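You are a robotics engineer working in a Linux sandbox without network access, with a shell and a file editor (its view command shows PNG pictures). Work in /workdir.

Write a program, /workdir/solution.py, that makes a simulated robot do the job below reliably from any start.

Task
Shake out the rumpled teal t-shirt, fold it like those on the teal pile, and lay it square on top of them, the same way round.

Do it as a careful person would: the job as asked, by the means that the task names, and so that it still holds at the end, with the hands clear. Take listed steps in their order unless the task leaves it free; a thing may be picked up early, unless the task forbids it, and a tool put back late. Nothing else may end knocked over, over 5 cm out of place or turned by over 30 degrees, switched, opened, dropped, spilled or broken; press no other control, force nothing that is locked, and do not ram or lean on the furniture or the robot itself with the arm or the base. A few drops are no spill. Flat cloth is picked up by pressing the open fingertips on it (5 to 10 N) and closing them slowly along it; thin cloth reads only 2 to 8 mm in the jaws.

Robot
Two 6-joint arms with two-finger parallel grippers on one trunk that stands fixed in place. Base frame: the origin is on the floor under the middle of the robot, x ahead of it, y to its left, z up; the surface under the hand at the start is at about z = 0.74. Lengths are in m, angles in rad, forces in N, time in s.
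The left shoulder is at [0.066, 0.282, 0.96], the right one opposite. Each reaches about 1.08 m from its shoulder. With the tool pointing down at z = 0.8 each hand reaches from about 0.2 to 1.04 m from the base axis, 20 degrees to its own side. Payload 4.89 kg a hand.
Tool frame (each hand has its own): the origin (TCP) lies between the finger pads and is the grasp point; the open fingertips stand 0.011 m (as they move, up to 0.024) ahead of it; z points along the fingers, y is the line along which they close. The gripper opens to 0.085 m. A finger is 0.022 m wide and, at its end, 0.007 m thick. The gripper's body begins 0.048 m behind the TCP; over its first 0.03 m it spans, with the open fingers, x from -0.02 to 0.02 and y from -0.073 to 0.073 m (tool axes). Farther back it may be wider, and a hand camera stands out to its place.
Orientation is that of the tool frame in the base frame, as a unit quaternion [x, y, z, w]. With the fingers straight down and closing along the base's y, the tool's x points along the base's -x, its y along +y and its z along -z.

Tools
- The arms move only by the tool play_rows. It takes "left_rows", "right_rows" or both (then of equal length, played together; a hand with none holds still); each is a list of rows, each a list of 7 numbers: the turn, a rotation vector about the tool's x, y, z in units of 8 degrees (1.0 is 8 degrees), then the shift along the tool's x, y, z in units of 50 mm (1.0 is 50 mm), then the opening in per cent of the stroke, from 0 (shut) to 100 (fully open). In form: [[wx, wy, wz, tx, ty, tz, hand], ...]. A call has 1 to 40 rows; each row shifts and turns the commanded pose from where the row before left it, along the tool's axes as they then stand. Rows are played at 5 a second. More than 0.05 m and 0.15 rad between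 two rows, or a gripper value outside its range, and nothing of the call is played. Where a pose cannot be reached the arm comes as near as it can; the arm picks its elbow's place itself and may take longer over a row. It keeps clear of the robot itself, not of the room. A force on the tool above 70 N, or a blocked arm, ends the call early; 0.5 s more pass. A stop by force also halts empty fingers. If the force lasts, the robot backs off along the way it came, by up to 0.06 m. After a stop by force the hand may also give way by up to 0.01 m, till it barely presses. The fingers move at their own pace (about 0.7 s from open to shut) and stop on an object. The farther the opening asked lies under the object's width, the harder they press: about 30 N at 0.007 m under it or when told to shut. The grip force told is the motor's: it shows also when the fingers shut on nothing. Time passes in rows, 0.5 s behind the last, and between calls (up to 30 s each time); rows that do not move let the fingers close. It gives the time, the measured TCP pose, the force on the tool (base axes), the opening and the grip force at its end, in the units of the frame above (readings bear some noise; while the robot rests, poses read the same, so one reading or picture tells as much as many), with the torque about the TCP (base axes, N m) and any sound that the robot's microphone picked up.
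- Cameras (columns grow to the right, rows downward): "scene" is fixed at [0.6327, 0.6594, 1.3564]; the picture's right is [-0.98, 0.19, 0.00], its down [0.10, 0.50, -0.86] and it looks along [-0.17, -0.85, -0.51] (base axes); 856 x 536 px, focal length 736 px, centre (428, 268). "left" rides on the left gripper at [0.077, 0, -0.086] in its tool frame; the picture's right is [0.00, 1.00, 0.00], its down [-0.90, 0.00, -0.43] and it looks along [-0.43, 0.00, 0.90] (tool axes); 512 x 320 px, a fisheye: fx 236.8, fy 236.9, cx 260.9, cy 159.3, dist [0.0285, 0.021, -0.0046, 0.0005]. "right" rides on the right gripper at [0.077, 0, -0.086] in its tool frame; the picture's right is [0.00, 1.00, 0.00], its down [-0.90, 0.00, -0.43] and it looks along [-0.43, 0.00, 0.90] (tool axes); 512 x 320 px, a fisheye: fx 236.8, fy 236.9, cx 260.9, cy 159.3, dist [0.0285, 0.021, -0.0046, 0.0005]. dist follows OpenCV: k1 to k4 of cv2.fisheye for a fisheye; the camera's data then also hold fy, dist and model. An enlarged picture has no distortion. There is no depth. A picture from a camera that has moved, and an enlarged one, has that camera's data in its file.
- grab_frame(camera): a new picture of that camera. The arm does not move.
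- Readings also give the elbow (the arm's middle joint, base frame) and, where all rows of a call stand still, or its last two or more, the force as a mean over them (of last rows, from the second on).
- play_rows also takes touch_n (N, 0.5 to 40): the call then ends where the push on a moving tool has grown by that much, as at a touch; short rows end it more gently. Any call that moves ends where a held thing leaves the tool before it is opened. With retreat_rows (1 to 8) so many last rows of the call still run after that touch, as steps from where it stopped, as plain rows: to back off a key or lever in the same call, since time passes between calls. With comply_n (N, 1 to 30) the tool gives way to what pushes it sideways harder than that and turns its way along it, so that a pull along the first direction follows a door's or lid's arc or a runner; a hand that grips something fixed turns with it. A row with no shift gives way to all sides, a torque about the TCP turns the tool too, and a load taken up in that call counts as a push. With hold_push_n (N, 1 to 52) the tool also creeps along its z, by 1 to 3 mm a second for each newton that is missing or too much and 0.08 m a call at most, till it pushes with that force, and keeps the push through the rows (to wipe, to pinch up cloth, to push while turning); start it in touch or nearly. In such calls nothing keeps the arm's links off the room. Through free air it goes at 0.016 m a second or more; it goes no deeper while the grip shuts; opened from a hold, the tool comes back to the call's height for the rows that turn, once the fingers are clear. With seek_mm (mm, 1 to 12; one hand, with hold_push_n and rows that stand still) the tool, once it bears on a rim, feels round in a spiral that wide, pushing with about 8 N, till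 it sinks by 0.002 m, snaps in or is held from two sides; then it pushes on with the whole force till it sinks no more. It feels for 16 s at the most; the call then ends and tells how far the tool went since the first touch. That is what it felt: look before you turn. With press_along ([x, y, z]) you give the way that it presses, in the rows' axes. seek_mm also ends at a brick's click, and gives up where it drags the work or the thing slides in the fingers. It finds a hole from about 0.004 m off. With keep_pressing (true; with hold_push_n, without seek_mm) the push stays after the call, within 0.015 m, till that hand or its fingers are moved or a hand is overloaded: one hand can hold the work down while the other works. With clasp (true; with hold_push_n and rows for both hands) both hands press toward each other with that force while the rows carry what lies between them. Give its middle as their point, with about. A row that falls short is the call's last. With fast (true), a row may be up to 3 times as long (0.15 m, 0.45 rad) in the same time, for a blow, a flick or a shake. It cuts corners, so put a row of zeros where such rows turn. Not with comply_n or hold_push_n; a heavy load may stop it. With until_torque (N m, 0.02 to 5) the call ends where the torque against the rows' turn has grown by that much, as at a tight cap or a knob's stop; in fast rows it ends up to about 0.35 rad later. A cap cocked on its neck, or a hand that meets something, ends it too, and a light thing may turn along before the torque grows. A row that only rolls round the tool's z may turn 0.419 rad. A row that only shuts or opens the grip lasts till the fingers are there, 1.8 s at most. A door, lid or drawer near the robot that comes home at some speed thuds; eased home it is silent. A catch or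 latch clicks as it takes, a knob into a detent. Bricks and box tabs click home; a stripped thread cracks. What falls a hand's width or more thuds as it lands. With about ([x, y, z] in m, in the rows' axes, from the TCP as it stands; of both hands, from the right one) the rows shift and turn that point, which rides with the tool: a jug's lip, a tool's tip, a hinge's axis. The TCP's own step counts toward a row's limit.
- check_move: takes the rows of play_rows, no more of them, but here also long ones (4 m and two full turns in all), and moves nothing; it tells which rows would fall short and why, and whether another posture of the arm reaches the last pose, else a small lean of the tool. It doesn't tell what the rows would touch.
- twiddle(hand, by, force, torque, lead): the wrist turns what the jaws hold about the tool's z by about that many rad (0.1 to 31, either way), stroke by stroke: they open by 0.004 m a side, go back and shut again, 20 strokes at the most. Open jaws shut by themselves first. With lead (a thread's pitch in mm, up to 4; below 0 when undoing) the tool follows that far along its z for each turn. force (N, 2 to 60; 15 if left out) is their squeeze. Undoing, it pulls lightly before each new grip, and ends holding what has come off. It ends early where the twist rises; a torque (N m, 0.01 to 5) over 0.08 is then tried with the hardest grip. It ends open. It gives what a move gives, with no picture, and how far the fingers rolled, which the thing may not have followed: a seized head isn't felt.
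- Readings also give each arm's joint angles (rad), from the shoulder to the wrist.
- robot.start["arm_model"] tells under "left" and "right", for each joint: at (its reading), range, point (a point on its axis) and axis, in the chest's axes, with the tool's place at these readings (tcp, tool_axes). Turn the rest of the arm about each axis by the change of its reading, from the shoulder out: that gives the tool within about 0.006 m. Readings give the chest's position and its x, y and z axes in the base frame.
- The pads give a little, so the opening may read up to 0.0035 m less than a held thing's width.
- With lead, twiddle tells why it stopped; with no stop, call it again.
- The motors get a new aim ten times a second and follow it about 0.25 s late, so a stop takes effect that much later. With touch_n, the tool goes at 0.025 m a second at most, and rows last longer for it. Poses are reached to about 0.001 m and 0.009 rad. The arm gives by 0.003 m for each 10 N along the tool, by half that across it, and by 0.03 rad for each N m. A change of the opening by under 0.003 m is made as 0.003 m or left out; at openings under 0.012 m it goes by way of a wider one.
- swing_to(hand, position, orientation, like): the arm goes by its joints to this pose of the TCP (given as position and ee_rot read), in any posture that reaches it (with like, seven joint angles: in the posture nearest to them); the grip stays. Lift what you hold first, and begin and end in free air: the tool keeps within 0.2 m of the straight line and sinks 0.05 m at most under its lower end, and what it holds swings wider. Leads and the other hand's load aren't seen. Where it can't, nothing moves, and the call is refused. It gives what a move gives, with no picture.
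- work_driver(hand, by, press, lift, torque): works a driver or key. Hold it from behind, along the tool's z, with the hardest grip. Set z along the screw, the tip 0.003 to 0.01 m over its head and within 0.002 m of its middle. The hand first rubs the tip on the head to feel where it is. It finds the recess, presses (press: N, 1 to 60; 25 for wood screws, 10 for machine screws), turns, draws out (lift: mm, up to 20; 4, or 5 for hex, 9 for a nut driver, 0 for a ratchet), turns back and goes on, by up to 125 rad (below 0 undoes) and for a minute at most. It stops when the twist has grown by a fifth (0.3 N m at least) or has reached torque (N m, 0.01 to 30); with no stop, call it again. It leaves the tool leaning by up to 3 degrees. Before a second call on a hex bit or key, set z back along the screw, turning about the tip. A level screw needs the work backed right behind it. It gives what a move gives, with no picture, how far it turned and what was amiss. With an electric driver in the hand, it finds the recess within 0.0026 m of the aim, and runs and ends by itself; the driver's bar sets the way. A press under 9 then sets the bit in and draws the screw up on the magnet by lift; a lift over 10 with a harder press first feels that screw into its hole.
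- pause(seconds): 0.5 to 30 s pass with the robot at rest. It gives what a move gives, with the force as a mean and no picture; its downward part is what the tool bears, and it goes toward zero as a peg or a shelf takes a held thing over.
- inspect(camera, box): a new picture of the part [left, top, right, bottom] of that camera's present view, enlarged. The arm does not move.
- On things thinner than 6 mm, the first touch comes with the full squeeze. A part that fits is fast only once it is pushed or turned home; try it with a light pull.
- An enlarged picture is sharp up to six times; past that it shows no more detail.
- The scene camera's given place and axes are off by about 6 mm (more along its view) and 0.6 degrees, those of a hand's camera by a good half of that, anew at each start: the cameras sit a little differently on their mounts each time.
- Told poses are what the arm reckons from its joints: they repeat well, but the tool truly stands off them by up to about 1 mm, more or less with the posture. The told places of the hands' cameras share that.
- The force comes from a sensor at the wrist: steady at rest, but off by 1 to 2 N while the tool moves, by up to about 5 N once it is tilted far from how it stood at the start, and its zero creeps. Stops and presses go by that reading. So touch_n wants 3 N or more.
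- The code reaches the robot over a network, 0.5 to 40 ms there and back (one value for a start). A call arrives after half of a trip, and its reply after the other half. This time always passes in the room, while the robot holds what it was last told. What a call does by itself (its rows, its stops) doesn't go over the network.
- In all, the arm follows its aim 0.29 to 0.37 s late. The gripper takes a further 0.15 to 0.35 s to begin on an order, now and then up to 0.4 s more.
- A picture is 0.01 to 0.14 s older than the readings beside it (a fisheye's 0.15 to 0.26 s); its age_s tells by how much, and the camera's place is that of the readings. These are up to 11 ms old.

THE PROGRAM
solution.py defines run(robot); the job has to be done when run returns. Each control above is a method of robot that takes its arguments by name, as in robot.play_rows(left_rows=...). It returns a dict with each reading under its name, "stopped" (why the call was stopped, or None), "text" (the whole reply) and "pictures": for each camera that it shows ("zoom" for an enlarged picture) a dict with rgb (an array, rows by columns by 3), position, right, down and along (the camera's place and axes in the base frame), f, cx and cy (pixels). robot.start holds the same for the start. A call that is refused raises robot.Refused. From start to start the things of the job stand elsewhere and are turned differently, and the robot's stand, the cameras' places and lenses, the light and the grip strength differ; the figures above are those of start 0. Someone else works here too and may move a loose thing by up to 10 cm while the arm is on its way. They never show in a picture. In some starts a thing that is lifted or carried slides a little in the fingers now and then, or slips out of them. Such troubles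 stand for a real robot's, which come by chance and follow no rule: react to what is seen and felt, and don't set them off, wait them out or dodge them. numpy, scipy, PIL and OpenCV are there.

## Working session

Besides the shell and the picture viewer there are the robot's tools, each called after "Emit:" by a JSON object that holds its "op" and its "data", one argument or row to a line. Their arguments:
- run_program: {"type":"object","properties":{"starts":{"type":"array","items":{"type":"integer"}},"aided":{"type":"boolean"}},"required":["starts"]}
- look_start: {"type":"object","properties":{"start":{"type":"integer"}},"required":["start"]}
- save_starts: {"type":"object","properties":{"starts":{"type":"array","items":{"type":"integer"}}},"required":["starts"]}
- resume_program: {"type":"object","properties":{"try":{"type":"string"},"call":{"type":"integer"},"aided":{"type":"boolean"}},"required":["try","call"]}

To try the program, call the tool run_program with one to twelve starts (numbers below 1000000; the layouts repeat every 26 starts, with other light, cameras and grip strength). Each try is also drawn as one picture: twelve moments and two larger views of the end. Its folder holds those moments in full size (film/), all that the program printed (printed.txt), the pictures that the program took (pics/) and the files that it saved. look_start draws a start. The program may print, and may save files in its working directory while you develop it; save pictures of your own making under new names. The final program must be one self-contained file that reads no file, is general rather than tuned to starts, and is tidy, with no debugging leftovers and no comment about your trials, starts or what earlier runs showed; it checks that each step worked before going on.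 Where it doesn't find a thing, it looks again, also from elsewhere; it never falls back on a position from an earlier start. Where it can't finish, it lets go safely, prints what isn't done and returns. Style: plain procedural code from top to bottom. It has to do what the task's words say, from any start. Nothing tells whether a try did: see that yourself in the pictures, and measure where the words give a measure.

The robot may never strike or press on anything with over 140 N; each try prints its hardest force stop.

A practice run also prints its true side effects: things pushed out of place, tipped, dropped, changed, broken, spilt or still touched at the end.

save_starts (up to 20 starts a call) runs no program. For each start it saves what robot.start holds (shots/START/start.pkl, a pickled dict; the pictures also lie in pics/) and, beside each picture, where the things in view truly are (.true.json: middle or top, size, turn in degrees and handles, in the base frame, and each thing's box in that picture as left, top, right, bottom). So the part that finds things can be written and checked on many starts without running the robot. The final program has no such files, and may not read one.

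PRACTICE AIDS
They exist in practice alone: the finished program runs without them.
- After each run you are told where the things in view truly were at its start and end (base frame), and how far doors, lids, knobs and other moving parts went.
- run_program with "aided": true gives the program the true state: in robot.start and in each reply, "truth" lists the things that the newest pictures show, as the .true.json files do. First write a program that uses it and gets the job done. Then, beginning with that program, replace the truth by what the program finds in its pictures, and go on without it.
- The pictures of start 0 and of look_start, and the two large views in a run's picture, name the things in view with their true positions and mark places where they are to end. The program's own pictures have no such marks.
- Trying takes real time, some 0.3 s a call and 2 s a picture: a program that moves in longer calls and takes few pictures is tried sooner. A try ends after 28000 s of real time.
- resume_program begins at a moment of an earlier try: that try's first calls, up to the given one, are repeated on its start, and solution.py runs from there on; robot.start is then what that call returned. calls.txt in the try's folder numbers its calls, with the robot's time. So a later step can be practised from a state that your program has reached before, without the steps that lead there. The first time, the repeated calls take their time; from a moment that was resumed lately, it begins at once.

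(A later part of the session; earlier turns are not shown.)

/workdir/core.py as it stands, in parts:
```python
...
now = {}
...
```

Emit:
{"op": "run_program", "data": {
  "starts": [324,325,326,327,328,329,330,331,332,333,334,335],
  "aided": true
}}

```text
start 324: the program crashed; ended at 5 s after 7 calls; force stops 0; side effects: none; picture: runs/030_start324/film.png
truly, at the start (base frame, m): teal t-shirt middle [0.725, 0.018, 0.785], its own corners (two of the hem, then the upper outer ends) [[0.726, 0.006, 0.795], [0.806, 0.048, 0.741], [0.75, 0.009, 0.741], [0.696, 0.141, 0.741]], the middle of its top edge [0.721, 0.057, 0.744], 13% lying open; folded teal t-shirt middle [0.741, -0.484, 0.769], turned -89.0 degrees
truly, at the end (base frame, m): teal t-shirt middle [0.725, 0.018, 0.785], its own corners (two of the hem, then the upper outer ends) [[0.726, 0.006, 0.795], [0.806, 0.048, 0.741], [0.75, 0.009, 0.741], [0.696, 0.141, 0.741]], the middle of its top edge [0.721, 0.057, 0.744], 13% lying open
SURVEY clock 5.4 near 0.497 left 0.507 room 0.852 pile [ 0.737 -0.481  1.573] gap 0.240
Traceback (most recent call last):
  File "solution.py", line 1253, in run
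    raise SystemError("survey test only")
SystemError: survey test only

start 325: the program crashed; ended at 4 s after 7 calls; force stops 0; side effects: none; picture: runs/030_start325/film.png
truly, at the start (base frame, m): teal t-shirt middle [0.525, -0.085, 0.785], its own corners (two of the hem, then the upper outer ends) [[0.528, -0.097, 0.795], [0.602, -0.046, 0.741], [0.551, -0.091, 0.741], [0.482, 0.033, 0.741]], the middle of its top edge [0.517, -0.048, 0.744], 13% lying open; folded teal t-shirt middle [0.541, -0.584, 0.769], turned -89.0 degrees; folded teal t-shirt middle [0.558, -0.579, 0.749], turned -91.0 degrees
truly, at the end (base frame, m): teal t-shirt middle [0.525, -0.085, 0.785], its own corners (two of the hem, then the upper outer ends) [[0.528, -0.097, 0.795], [0.602, -0.046, 0.741], [0.551, -0.091, 0.741], [0.482, 0.033, 0.741]], the middle of its top edge [0.517, -0.048, 0.744], 13% lying open
SURVEY clock 4.4 near 0.297 left 0.405 room 0.848 pile [ 0.535 -0.584  1.574] gap 0.238
Traceback (most recent call last):
  File "solution.py", line 1253, in run
    raise SystemError("survey test only")
SystemError: survey test only

start 326: the program crashed; ended at 4 s after 7 calls; force stops 0; side effects: none; picture: runs/030_start326/film.png
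truly, at the start (base frame, m): teal t-shirt middle [0.568, -0.006, 0.785], its own corners (two of the hem, then the upper outer ends) [[0.566, -0.018, 0.795], [0.654, 0.0, 0.741], [0.59, -0.022, 0.741], [0.573, 0.119, 0.741]], the middle of its top edge [0.575, 0.032, 0.744], 13% lying open
truly, at the end (base frame, m): teal t-shirt middle [0.568, -0.006, 0.785], its own corners (two of the hem, then the upper outer ends) [[0.566, -0.018, 0.795], [0.654, 0.0, 0.741], [0.59, -0.022, 0.741], [0.573, 0.119, 0.741]], the middle of its top edge [0.575, 0.032, 0.744], 13% lying open
SURVEY clock 4.2 near 0.297 left 0.502 room 0.848 pile [ 0.537 -0.484  1.576] gap 0.240
Traceback (most recent call last):
  File "solution.py", line 1253, in run
    raise SystemError("survey test only")
SystemError: survey test only

start 327: the program crashed; ended at 6 s after 7 calls; force stops 0; side effects: none; picture: runs/030_start327/film.png
truly, at the start (base frame, m): teal t-shirt middle [0.568, -0.01, 0.785], its own corners (two of the hem, then the upper outer ends) [[0.567, -0.022, 0.795], [0.653, 0.006, 0.741], [0.591, -0.023, 0.741], [0.559, 0.115, 0.741]], the middle of its top edge [0.57, 0.028, 0.744], 13% lying open; folded teal t-shirt middle [0.591, -0.484, 0.769], turned -89.0 degrees; folded teal t-shirt middle [0.608, -0.479, 0.749], turned -91.0 degrees
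truly, at the end (base frame, m): teal t-shirt middle [0.568, -0.01, 0.785], its own corners (two of the hem, then the upper outer ends) [[0.567, -0.022, 0.795], [0.653, 0.006, 0.741], [0.591, -0.023, 0.741], [0.559, 0.115, 0.741]], the middle of its top edge [0.57, 0.028, 0.744], 13% lying open
SURVEY clock 6.0 near 0.348 left 0.500 room 0.845 pile [ 0.589 -0.487  1.566] gap 0.241
Traceback (most recent call last):
  File "solution.py", line 1253, in run
    raise SystemError("survey test only")
SystemError: survey test only

start 328: the program crashed; ended at 5 s after 7 calls; force stops 0; side effects: none; picture: runs/030_start328/film.png
truly, at the start (base frame, m): teal t-shirt middle [0.689, -0.017, 0.785], its own corners (two of the hem, then the upper outer ends) [[0.692, -0.029, 0.795], [0.767, 0.021, 0.741], [0.715, -0.024, 0.741], [0.647, 0.102, 0.741]], the middle of its top edge [0.681, 0.021, 0.744], 13% lying open
truly, at the end (base frame, m): teal t-shirt middle [0.689, -0.017, 0.785], its own corners (two of the hem, then the upper outer ends) [[0.692, -0.029, 0.795], [0.767, 0.021, 0.741], [0.715, -0.024, 0.741], [0.647, 0.102, 0.741]], the middle of its top edge [0.681, 0.021, 0.744], 13% lying open
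SURVEY clock 5.2 near 0.393 left 0.402 room 0.855 pile [ 0.634 -0.594  1.582] gap 0.241
Traceback (most recent call last):
  File "solution.py", line 1253, in run
    raise SystemError("survey test only")
SystemError: survey test only

start 329: the program crashed; ended at 5 s after 7 calls; force stops 0; side effects: none; picture: runs/030_start329/film.png
truly, at the start (base frame, m): teal t-shirt middle [0.723, -0.039, 0.785], its own corners (two of the hem, then the upper outer ends) [[0.723, -0.051, 0.795], [0.808, -0.021, 0.741], [0.747, -0.052, 0.741], [0.712, 0.086, 0.741]], the middle of its top edge [0.725, -0.001, 0.744], 13% lying open; folded teal t-shirt middle [0.791, -0.534, 0.769], turned -89.0 degrees; folded teal t-shirt middle [0.808, -0.529, 0.749], turned -91.0 degrees
truly, at the end (base frame, m): teal t-shirt middle [0.723, -0.039, 0.785], its own corners (two of the hem, then the upper outer ends) [[0.723, -0.051, 0.795], [0.808, -0.021, 0.741], [0.747, -0.052, 0.741], [0.712, 0.086, 0.741]], the middle of its top edge [0.725, -0.001, 0.744], 13% lying open
SURVEY clock 4.5 near 0.550 left 0.450 room 0.843 pile [ 0.797 -0.532  1.578] gap 0.247
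Traceback (most recent call last):
  File "solution.py", line 1253, in run
    raise SystemError("survey test only")
SystemError: survey test only

start 330: the program crashed; ended at 5 s after 7 calls; force stops 0; side effects: none; picture: runs/030_start330/film.png
truly, at the start (base frame, m): teal t-shirt middle [0.628, -0.107, 0.785], its own corners (two of the hem, then the upper outer ends) [[0.63, -0.119, 0.795], [0.706, -0.07, 0.741], [0.654, -0.114, 0.741], [0.588, 0.012, 0.741]], the middle of its top edge [0.62, -0.069, 0.744], 13% lying open
truly, at the end (base frame, m): teal t-shirt middle [0.628, -0.107, 0.785], its own corners (two of the hem, then the upper outer ends) [[0.63, -0.119, 0.795], [0.706, -0.07, 0.741], [0.654, -0.114, 0.741], [0.588, 0.012, 0.741]], the middle of its top edge [0.62, -0.069, 0.744], 13% lying open
SURVEY clock 4.7 near 0.400 left 0.390 room 0.823 pile [ 0.638 -0.583  1.582] gap 0.238
Traceback (most recent call last):
  File "solution.py", line 1253, in run
    raise SystemError("survey test only")
SystemError: survey test only

start 331: the program crashed; ended at 5 s after 7 calls; force stops 0; side effects: none; picture: runs/030_start331/film.png
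truly, at the start (base frame, m): teal t-shirt middle [0.637, 0.002, 0.785], its own corners (two of the hem, then the upper outer ends) [[0.638, -0.009, 0.795], [0.715, 0.038, 0.741], [0.662, -0.005, 0.741], [0.598, 0.122, 0.741]], the middle of its top edge [0.63, 0.04, 0.744], 13% lying open; folded teal t-shirt middle [0.591, -0.484, 0.769], turned -89.0 degrees; folded teal t-shirt middle [0.608, -0.479, 0.749], turned -91.0 degrees
truly, at the end (base frame, m): teal t-shirt middle [0.637, 0.002, 0.785], its own corners (two of the hem, then the upper outer ends) [[0.638, -0.009, 0.795], [0.715, 0.038, 0.741], [0.662, -0.005, 0.741], [0.598, 0.122, 0.741]], the middle of its top edge [0.63, 0.04, 0.744], 13% lying open
SURVEY clock 4.7 near 0.352 left 0.500 room 0.840 pile [ 0.594 -0.48   1.572] gap 0.242
Traceback (most recent call last):
  File "solution.py", line 1253, in run
    raise SystemError("survey test only")
SystemError: survey test only

start 332: the program crashed; ended at 4 s after 7 calls; force stops 0; side effects: none; picture: runs/030_start332/film.png
truly, at the start (base frame, m): teal t-shirt middle [0.708, -0.057, 0.785], its own corners (two of the hem, then the upper outer ends) [[0.708, -0.068, 0.795], [0.789, -0.027, 0.741], [0.733, -0.066, 0.741], [0.68, 0.066, 0.741]], the middle of its top edge [0.704, -0.018, 0.744], 13% lying open; folded teal t-shirt middle [0.691, -0.534, 0.769], turned -89.0 degrees; folded teal t-shirt middle [0.708, -0.529, 0.749], turned -91.0 degrees
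truly, at the end (base frame, m): teal t-shirt middle [0.708, -0.057, 0.785], its own corners (two of the hem, then the upper outer ends) [[0.708, -0.068, 0.795], [0.789, -0.027, 0.741], [0.733, -0.066, 0.741], [0.68, 0.066, 0.741]], the middle of its top edge [0.704, -0.018, 0.744], 13% lying open
SURVEY clock 4.2 near 0.448 left 0.458 room 0.850 pile [ 0.69  -0.532  1.583] gap 0.242
Traceback (most recent call last):
  File "solution.py", line 1253, in run
    raise SystemError("survey test only")
SystemError: survey test only

start 333: the program crashed; ended at 6 s after 7 calls; force stops 0; side effects: none; picture: runs/030_start333/film.png
truly, at the start (base frame, m): teal t-shirt middle [0.649, -0.071, 0.785], its own corners (two of the hem, then the upper outer ends) [[0.652, -0.083, 0.795], [0.727, -0.032, 0.741], [0.675, -0.078, 0.741], [0.607, 0.047, 0.741]], the middle of its top edge [0.641, -0.033, 0.744], 13% lying open; folded teal t-shirt middle [0.641, -0.534, 0.769], turned -89.0 degrees; folded teal t-shirt middle [0.658, -0.529, 0.749], turned -91.0 degrees
truly, at the end (base frame, m): teal t-shirt middle [0.649, -0.071, 0.785], its own corners (two of the hem, then the upper outer ends) [[0.652, -0.083, 0.795], [0.727, -0.032, 0.741], [0.675, -0.078, 0.741], [0.607, 0.047, 0.741]], the middle of its top edge [0.641, -0.033, 0.744], 13% lying open
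SURVEY clock 5.6 near 0.400 left 0.455 room 0.827 pile [ 0.646 -0.531  1.582] gap 0.246
Traceback (most recent call last):
  File "solution.py", line 1253, in run
    raise SystemError("survey test only")
SystemError: survey test only

start 334: the program crashed; ended at 5 s after 7 calls; force stops 0; side effects: none; picture: runs/030_start334/film.png
truly, at the start (base frame, m): teal t-shirt middle [0.704, -0.235, 0.785], its own corners (two of the hem, then the upper outer ends) [[0.702, -0.247, 0.795], [0.789, -0.222, 0.741], [0.727, -0.249, 0.741], [0.699, -0.11, 0.741]], the middle of its top edge [0.707, -0.197, 0.744], 13% lying open
truly, at the end (base frame, m): teal t-shirt middle [0.704, -0.235, 0.785], its own corners (two of the hem, then the upper outer ends) [[0.702, -0.247, 0.795], [0.789, -0.222, 0.741], [0.727, -0.249, 0.741], [0.699, -0.11, 0.741]], the middle of its top edge [0.707, -0.197, 0.744], 13% lying open
SURVEY clock 4.9 near 0.445 left 0.257 room 0.850 pile [ 0.683 -0.733  1.578] gap 0.238
Traceback (most recent call last):
  File "solution.py", line 1253, in run
    raise SystemError("survey test only")
SystemError: survey test only

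start 335: the program crashed; ended at 4 s after 7 calls; force stops 0; side effects: none; picture: runs/030_start335/film.png
truly, at the start (base frame, m): teal t-shirt middle [0.66, -0.065, 0.785], its own corners (two of the hem, then the upper outer ends) [[0.66, -0.077, 0.795], [0.743, -0.04, 0.741], [0.684, -0.076, 0.741], [0.639, 0.059, 0.741]], the middle of its top edge [0.658, -0.026, 0.744], 13% lying open; folded teal t-shirt middle [0.641, -0.534, 0.769], turned -89.0 degrees
truly, at the end (base frame, m): teal t-shirt middle [0.66, -0.065, 0.785], its own corners (two of the hem, then the upper outer ends) [[0.66, -0.077, 0.795], [0.743, -0.04, 0.741], [0.684, -0.076, 0.741], [0.639, 0.059, 0.741]], the middle of its top edge [0.658, -0.026, 0.744], 13% lying open
SURVEY clock 4.5 near 0.398 left 0.452 room 0.848 pile [ 0.641 -0.533  1.577] gap 0.243
Traceback (most recent call last):
  File "solution.py", line 1253, in run
    raise SystemError("survey test only")
SystemError: survey test only
```

Emit:
{"op": "run_program", "data": {
  "starts": [336,337],
  "aided": true
}}

```text
start 336: the program crashed; ended at 5 s after 7 calls; force stops 0; side effects: none; picture: runs/031_start336/film.png
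truly, at the start (base frame, m): teal t-shirt middle [0.575, -0.05, 0.785], its own corners (two of the hem, then the upper outer ends) [[0.573, -0.062, 0.795], [0.661, -0.04, 0.741], [0.598, -0.065, 0.741], [0.576, 0.076, 0.741]], the middle of its top edge [0.581, -0.011, 0.744], 13% lying open; folded teal t-shirt middle [0.591, -0.534, 0.769], turned -89.0 degrees; folded teal t-shirt middle [0.608, -0.529, 0.749], turned -91.0 degrees
truly, at the end (base frame, m): teal t-shirt middle [0.575, -0.05, 0.785], its own corners (two of the hem, then the upper outer ends) [[0.573, -0.062, 0.795], [0.661, -0.04, 0.741], [0.598, -0.065, 0.741], [0.576, 0.076, 0.741]], the middle of its top edge [0.581, -0.011, 0.744], 13% lying open
SURVEY clock 5.2 near 0.345 left 0.455 room 0.850 pile [ 0.588 -0.536  1.582] gap 0.243
Traceback (most recent call last):
  File "solution.py", line 1253, in run
    raise SystemError("survey test only")
SystemError: survey test only

start 337: the program crashed; ended at 5 s after 7 calls; force stops 0; side effects: none; picture: runs/031_start337/film.png
truly, at the start (base frame, m): teal t-shirt middle [0.679, 0.141, 0.785], its own corners (two of the hem, then the upper outer ends) [[0.675, 0.13, 0.795], [0.766, 0.136, 0.741], [0.699, 0.122, 0.741], [0.701, 0.265, 0.741]], the middle of its top edge [0.691, 0.178, 0.744], 13% lying open; folded teal t-shirt middle [0.691, -0.434, 0.769], turned -89.0 degrees; folded teal t-shirt middle [0.708, -0.429, 0.749], turned -91.0 degrees
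truly, at the end (base frame, m): teal t-shirt middle [0.679, 0.141, 0.785], its own corners (two of the hem, then the upper outer ends) [[0.675, 0.13, 0.795], [0.766, 0.136, 0.741], [0.699, 0.122, 0.741], [0.701, 0.265, 0.741]], the middle of its top edge [0.691, 0.178, 0.744], 13% lying open
SURVEY clock 5.5 near 0.443 left 0.542 room 0.848 pile [ 0.684 -0.445  1.576] gap 0.242
Traceback (most recent call last):
  File "solution.py", line 1253, in run
    raise SystemError("survey test only")
SystemError: survey test only
```

```bash
cd /workdir && cat core.py > solution.py && cat >> solution.py <<'EOF'


# ======== dev only: log and real-time cap
import time as _time
class _Stop(BaseException): pass
def _say(*a):
    with open('log.txt', 'a') as f: print(*a, file=f)
def _wrap(name):
    inner = globals()[name]
    def wrapper(*a):
        try: out = inner(*a)
        except RuntimeError as e:
            _say(now['reading']['clock'], '!!', name, e); raise
        _say(now['reading']['clock'], name, out, table if name == 'survey' else '')
        return out
    globals()[name] = wrapper
for _n in ('survey', 'next_step', 'stack_shirt', 'move_pile', 'draw_onto_pile', 'lift_off_pile', 'lies_square'): _wrap(_n)
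_move, _run = move, run
def move(*legs, **options):
    if _time.time() - now['t0'] > 11200: raise _Stop()
    _move(*legs, **options)
def run(robot):
    now['t0'] = _time.time()
    try: _run(robot)
    except _Stop: print('cut by the practice time cap')
EOF
python3 -c "import solution"; ls runs | grep -E "start(235|236|238|241|244|246)$"
```

```text
(no output)
```

Emit:
{"op": "run_program", "data": {
  "starts": [219,235,236,238,241,244,246]
}}

```text
start 219: the program ran to its end; ended at 290 s after 160 calls; force stops 0; side effects: none; picture: runs/032_start219/film.png
truly, at the start (base frame, m): teal t-shirt middle [0.754, 0.069, 0.785], its own corners (two of the hem, then the upper outer ends) [[0.76, 0.058, 0.795], [0.818, 0.128, 0.741], [0.781, 0.07, 0.741], [0.68, 0.171, 0.741]], the middle of its top edge [0.736, 0.103, 0.744], 13% lying open; folded teal t-shirt middle [0.741, -0.484, 0.769], turned -89.0 degrees; folded teal t-shirt middle [0.758, -0.479, 0.749], turned -91.0 degrees
truly, at the end (base frame, m): teal t-shirt middle [0.715, -0.48, 0.792], its own corners (two of the hem, then the upper outer ends) [[0.838, -0.424, 0.788], [0.841, -0.533, 0.785], [0.785, -0.41, 0.799], [0.79, -0.463, 0.784]], the middle of its top edge [0.904, -0.482, 0.781], 28% lying open

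start 235: the program ran to its end; ended at 301 s after 170 calls; force stops 0; side effects: none; picture: runs/032_start235/film.png
truly, at the start (base frame, m): teal t-shirt middle [0.764, 0.066, 0.785], its own corners (two of the hem, then the upper outer ends) [[0.767, 0.054, 0.795], [0.841, 0.105, 0.741], [0.79, 0.059, 0.741], [0.721, 0.184, 0.741]], the middle of its top edge [0.756, 0.104, 0.744], 13% lying open
truly, at the end (base frame, m): teal t-shirt middle [0.715, -0.481, 0.79], its own corners (two of the hem, then the upper outer ends) [[0.845, -0.415, 0.788], [0.831, -0.525, 0.786], [0.793, -0.418, 0.802], [0.772, -0.466, 0.786]], the middle of its top edge [0.899, -0.487, 0.781], 30% lying open

start 236: the program ran to its end; ended at 492 s after 248 calls; force stops 0; side effects: none; picture: runs/032_start236/film.png
truly, at the start (base frame, m): teal t-shirt middle [0.697, -0.087, 0.785], its own corners (two of the hem, then the upper outer ends) [[0.7, -0.098, 0.795], [0.769, -0.039, 0.741], [0.723, -0.09, 0.741], [0.641, 0.026, 0.741]], the middle of its top edge [0.684, -0.05, 0.744], 13% lying open; folded teal t-shirt middle [0.691, -0.584, 0.769], turned -89.0 degrees; folded teal t-shirt middle [0.708, -0.579, 0.749], turned -91.0 degrees
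truly, at the end (base frame, m): teal t-shirt middle [0.661, -0.579, 0.792], its own corners (two of the hem, then the upper outer ends) [[0.776, -0.503, 0.787], [0.788, -0.635, 0.785], [0.731, -0.524, 0.807], [0.728, -0.598, 0.787]], the middle of its top edge [0.842, -0.597, 0.781], 29% lying open

start 238: the program ran to its end; ended at 373 s after 196 calls; force stops 0; side effects: none; picture: runs/032_start238/film.png
truly, at the start (base frame, m): teal t-shirt middle [0.72, 0.011, 0.785], its own corners (two of the hem, then the upper outer ends) [[0.717, -0.001, 0.795], [0.807, 0.009, 0.741], [0.741, -0.007, 0.741], [0.738, 0.135, 0.741]], the middle of its top edge [0.731, 0.048, 0.744], 13% lying open; folded teal t-shirt middle [0.691, -0.534, 0.769], turned -89.0 degrees; folded teal t-shirt middle [0.708, -0.529, 0.749], turned -91.0 degrees
truly, at the end (base frame, m): teal t-shirt middle [0.661, -0.526, 0.791], its own corners (two of the hem, then the upper outer ends) [[0.778, -0.481, 0.788], [0.788, -0.58, 0.785], [0.741, -0.469, 0.801], [0.717, -0.477, 0.788]], the middle of its top edge [0.848, -0.541, 0.781], 29% lying open

start 241: the program ran to its end; ended at 376 s after 197 calls; force stops 0; side effects: none; picture: runs/032_start241/film.png
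truly, at the start (base frame, m): teal t-shirt middle [0.735, -0.105, 0.785], its own corners (two of the hem, then the upper outer ends) [[0.735, -0.117, 0.795], [0.82, -0.085, 0.741], [0.759, -0.117, 0.741], [0.721, 0.02, 0.741]], the middle of its top edge [0.736, -0.066, 0.744], 13% lying open; folded teal t-shirt middle [0.691, -0.584, 0.769], turned -89.0 degrees; folded teal t-shirt middle [0.708, -0.579, 0.749], turned -91.0 degrees
truly, at the end (base frame, m): teal t-shirt middle [0.669, -0.577, 0.791], its own corners (two of the hem, then the upper outer ends) [[0.8, -0.519, 0.788], [0.808, -0.611, 0.786], [0.734, -0.514, 0.802], [0.743, -0.589, 0.784]], the middle of its top edge [0.85, -0.59, 0.781], 28% lying open

start 244: the program ran to its end; ended at 329 s after 178 calls; force stops 0; side effects: none; picture: runs/032_start244/film.png
truly, at the start (base frame, m): teal t-shirt middle [0.654, 0.071, 0.785], its own corners (two of the hem, then the upper outer ends) [[0.65, 0.059, 0.795], [0.74, 0.063, 0.741], [0.673, 0.051, 0.741], [0.68, 0.194, 0.741]], the middle of its top edge [0.667, 0.107, 0.744], 13% lying open
truly, at the end (base frame, m): teal t-shirt middle [0.718, -0.468, 0.792], its own corners (two of the hem, then the upper outer ends) [[0.865, -0.394, 0.789], [0.849, -0.549, 0.785], [0.788, -0.398, 0.8], [0.776, -0.502, 0.788]], the middle of its top edge [0.897, -0.478, 0.781], 28% lying open

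start 246: the program ran to its end; ended at 307 s after 171 calls; force stops 0; side effects: none; picture: runs/032_start246/film.png
truly, at the start (base frame, m): teal t-shirt middle [0.725, 0.018, 0.785], its own corners (two of the hem, then the upper outer ends) [[0.726, 0.006, 0.795], [0.806, 0.048, 0.741], [0.75, 0.009, 0.741], [0.696, 0.141, 0.741]], the middle of its top edge [0.721, 0.057, 0.744], 13% lying open; folded teal t-shirt middle [0.741, -0.484, 0.769], turned -89.0 degrees
truly, at the end (base frame, m): teal t-shirt middle [0.726, -0.479, 0.79], its own corners (two of the hem, then the upper outer ends) [[0.848, -0.42, 0.789], [0.834, -0.509, 0.79], [0.801, -0.409, 0.795], [0.787, -0.473, 0.784]], the middle of its top edge [0.909, -0.472, 0.781], 28% lying open
```

```bash
cd /workdir && cp core.py solution.py && python3 -c "import solution" && for d in runs/032_start*; do echo "== $d: $(cat $d/printed.txt)"; grep '!!' $d/log.txt; grep -v '!!' $d/log.txt | grep -v survey | cut -d' ' -f2- | tr '\n' ';' | sed 's/next_step //g'; echo; done; python3 tmp/t41.py 032
```

```text
== runs/032_start219: 
spread ;spread ;spread ;far side in ;both sides in ;folded ;checked ;move_pile False ;move_pile False ;move_pile True ;draw_onto_pile True ;lies_square True ;move_pile False ;move_pile False ;move_pile True ;stack_shirt True ;
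== runs/032_start235: 
spread ;spread ;spread ;far side in ;both sides in ;folded ;checked ;move_pile False ;move_pile False ;move_pile True ;draw_onto_pile True ;lies_square True ;move_pile False ;move_pile False ;move_pile True ;stack_shirt True ;
== runs/032_start236: 
spread ;spread ;spread ;far side in ;both sides in ;folded ;spread ;spread ;far side in ;both sides in ;folded ;checked ;move_pile False ;move_pile False ;move_pile True ;draw_onto_pile True ;lies_square True ;move_pile False ;move_pile False ;move_pile True ;stack_shirt True ;
== runs/032_start238: 
spread ;spread ;spread ;spread ;spread ;far side in ;both sides in ;folded ;checked ;move_pile False ;move_pile False ;move_pile True ;draw_onto_pile True ;lies_square True ;move_pile False ;move_pile False ;move_pile True ;stack_shirt True ;
== runs/032_start241: 
spread ;spread ;spread ;spread ;spread ;far side in ;both sides in ;folded ;checked ;move_pile False ;move_pile False ;move_pile True ;draw_onto_pile True ;lies_square True ;move_pile False ;move_pile False ;move_pile True ;stack_shirt True ;
== runs/032_start244: 
spread ;spread ;spread ;spread ;far side in ;both sides in ;folded ;checked ;move_pile False ;move_pile False ;move_pile True ;draw_onto_pile True ;lies_square True ;move_pile False ;move_pile False ;move_pile True ;stack_shirt True ;
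== runs/032_start246: 
spread ;spread ;spread ;far side in ;both sides in ;folded ;checked ;move_pile False ;move_pile False ;move_pile True ;draw_onto_pile True ;lies_square True ;move_pile False ;move_pile False ;move_pile True ;stack_shirt True ;
```

View /workdir/tmp/m1.png

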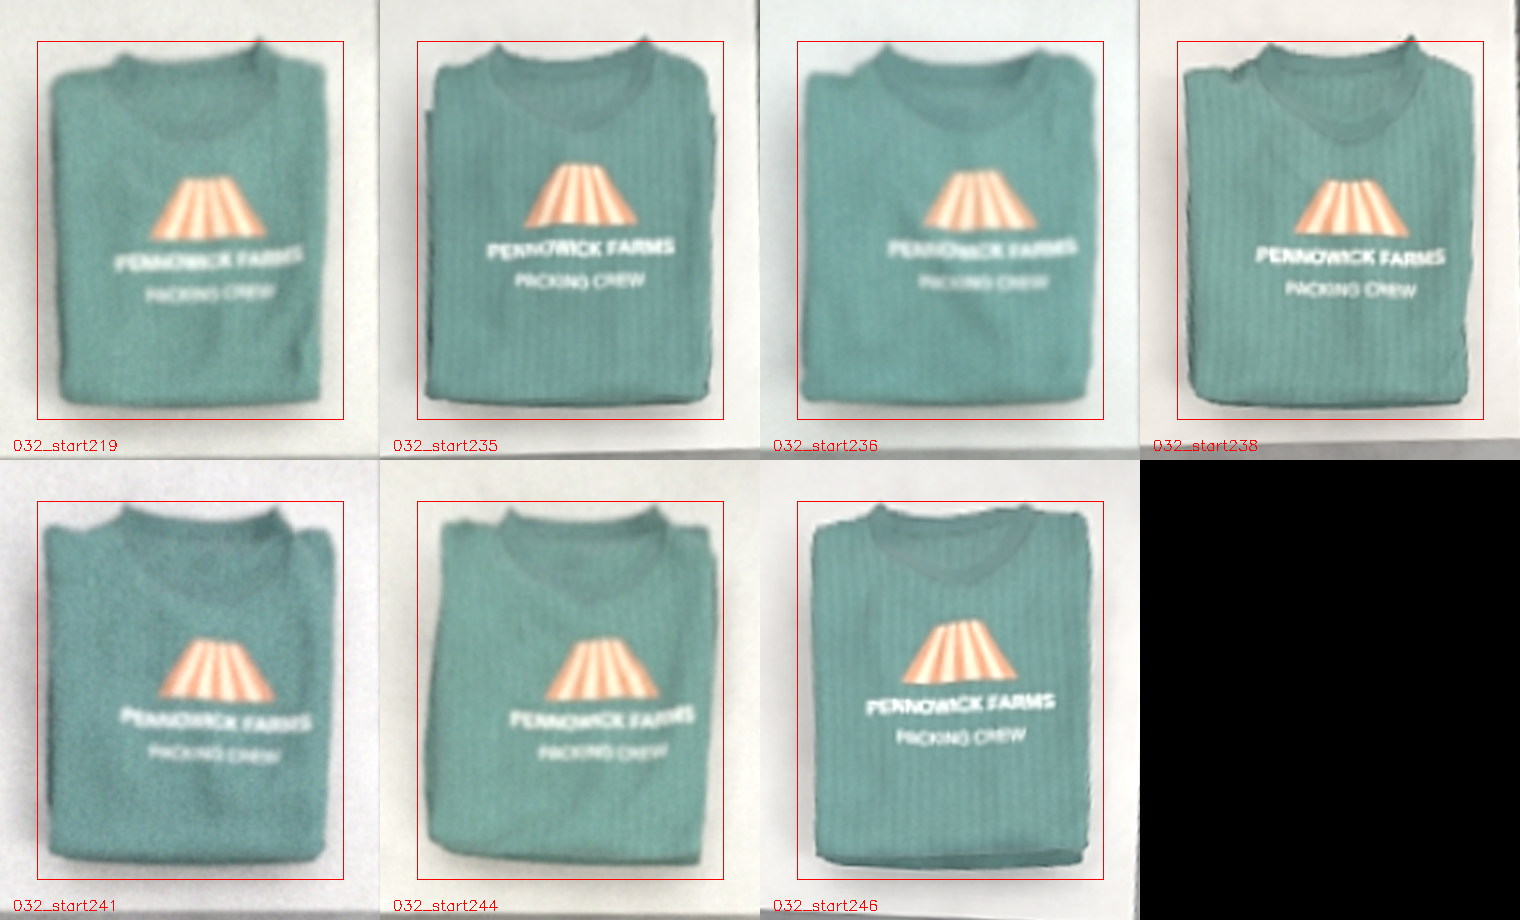

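```bash
cd /workdir && diff solution.py runs/032_start219/solution.py | grep -c '^<'; diff solution.py runs/032_start219/solution.py | head -5; grep -nE "open\(|pickle|truth|dev only|_time|print\(" solution.py; python3 -m py_compile solution.py && wc -l solution.py; tail -14 solution.py
```

```text
0
1242a1243,1267
> 
> 
> # ======== dev only: log and real-time cap
> import time as _time
1241:        print("Not done:", trouble)
1242 solution.py

def run(robot):
    now.update(robot=robot, reading=robot.start, opening={hand: 100 for hand in HANDS},
               misses=0, corners=0, turns=0, shade=0.056, far_fold=HALF_FOLDED + 0.004)
    try:
        survey()
        for last_try in (False, False, True):
            fold_shirt()
            if stack_shirt(last_try):
                return
        raise RuntimeError("the shirt does not lie square on the pile")
    except (RuntimeError, robot.Refused) as trouble:
        print("Not done:", trouble)
        let_go()
```

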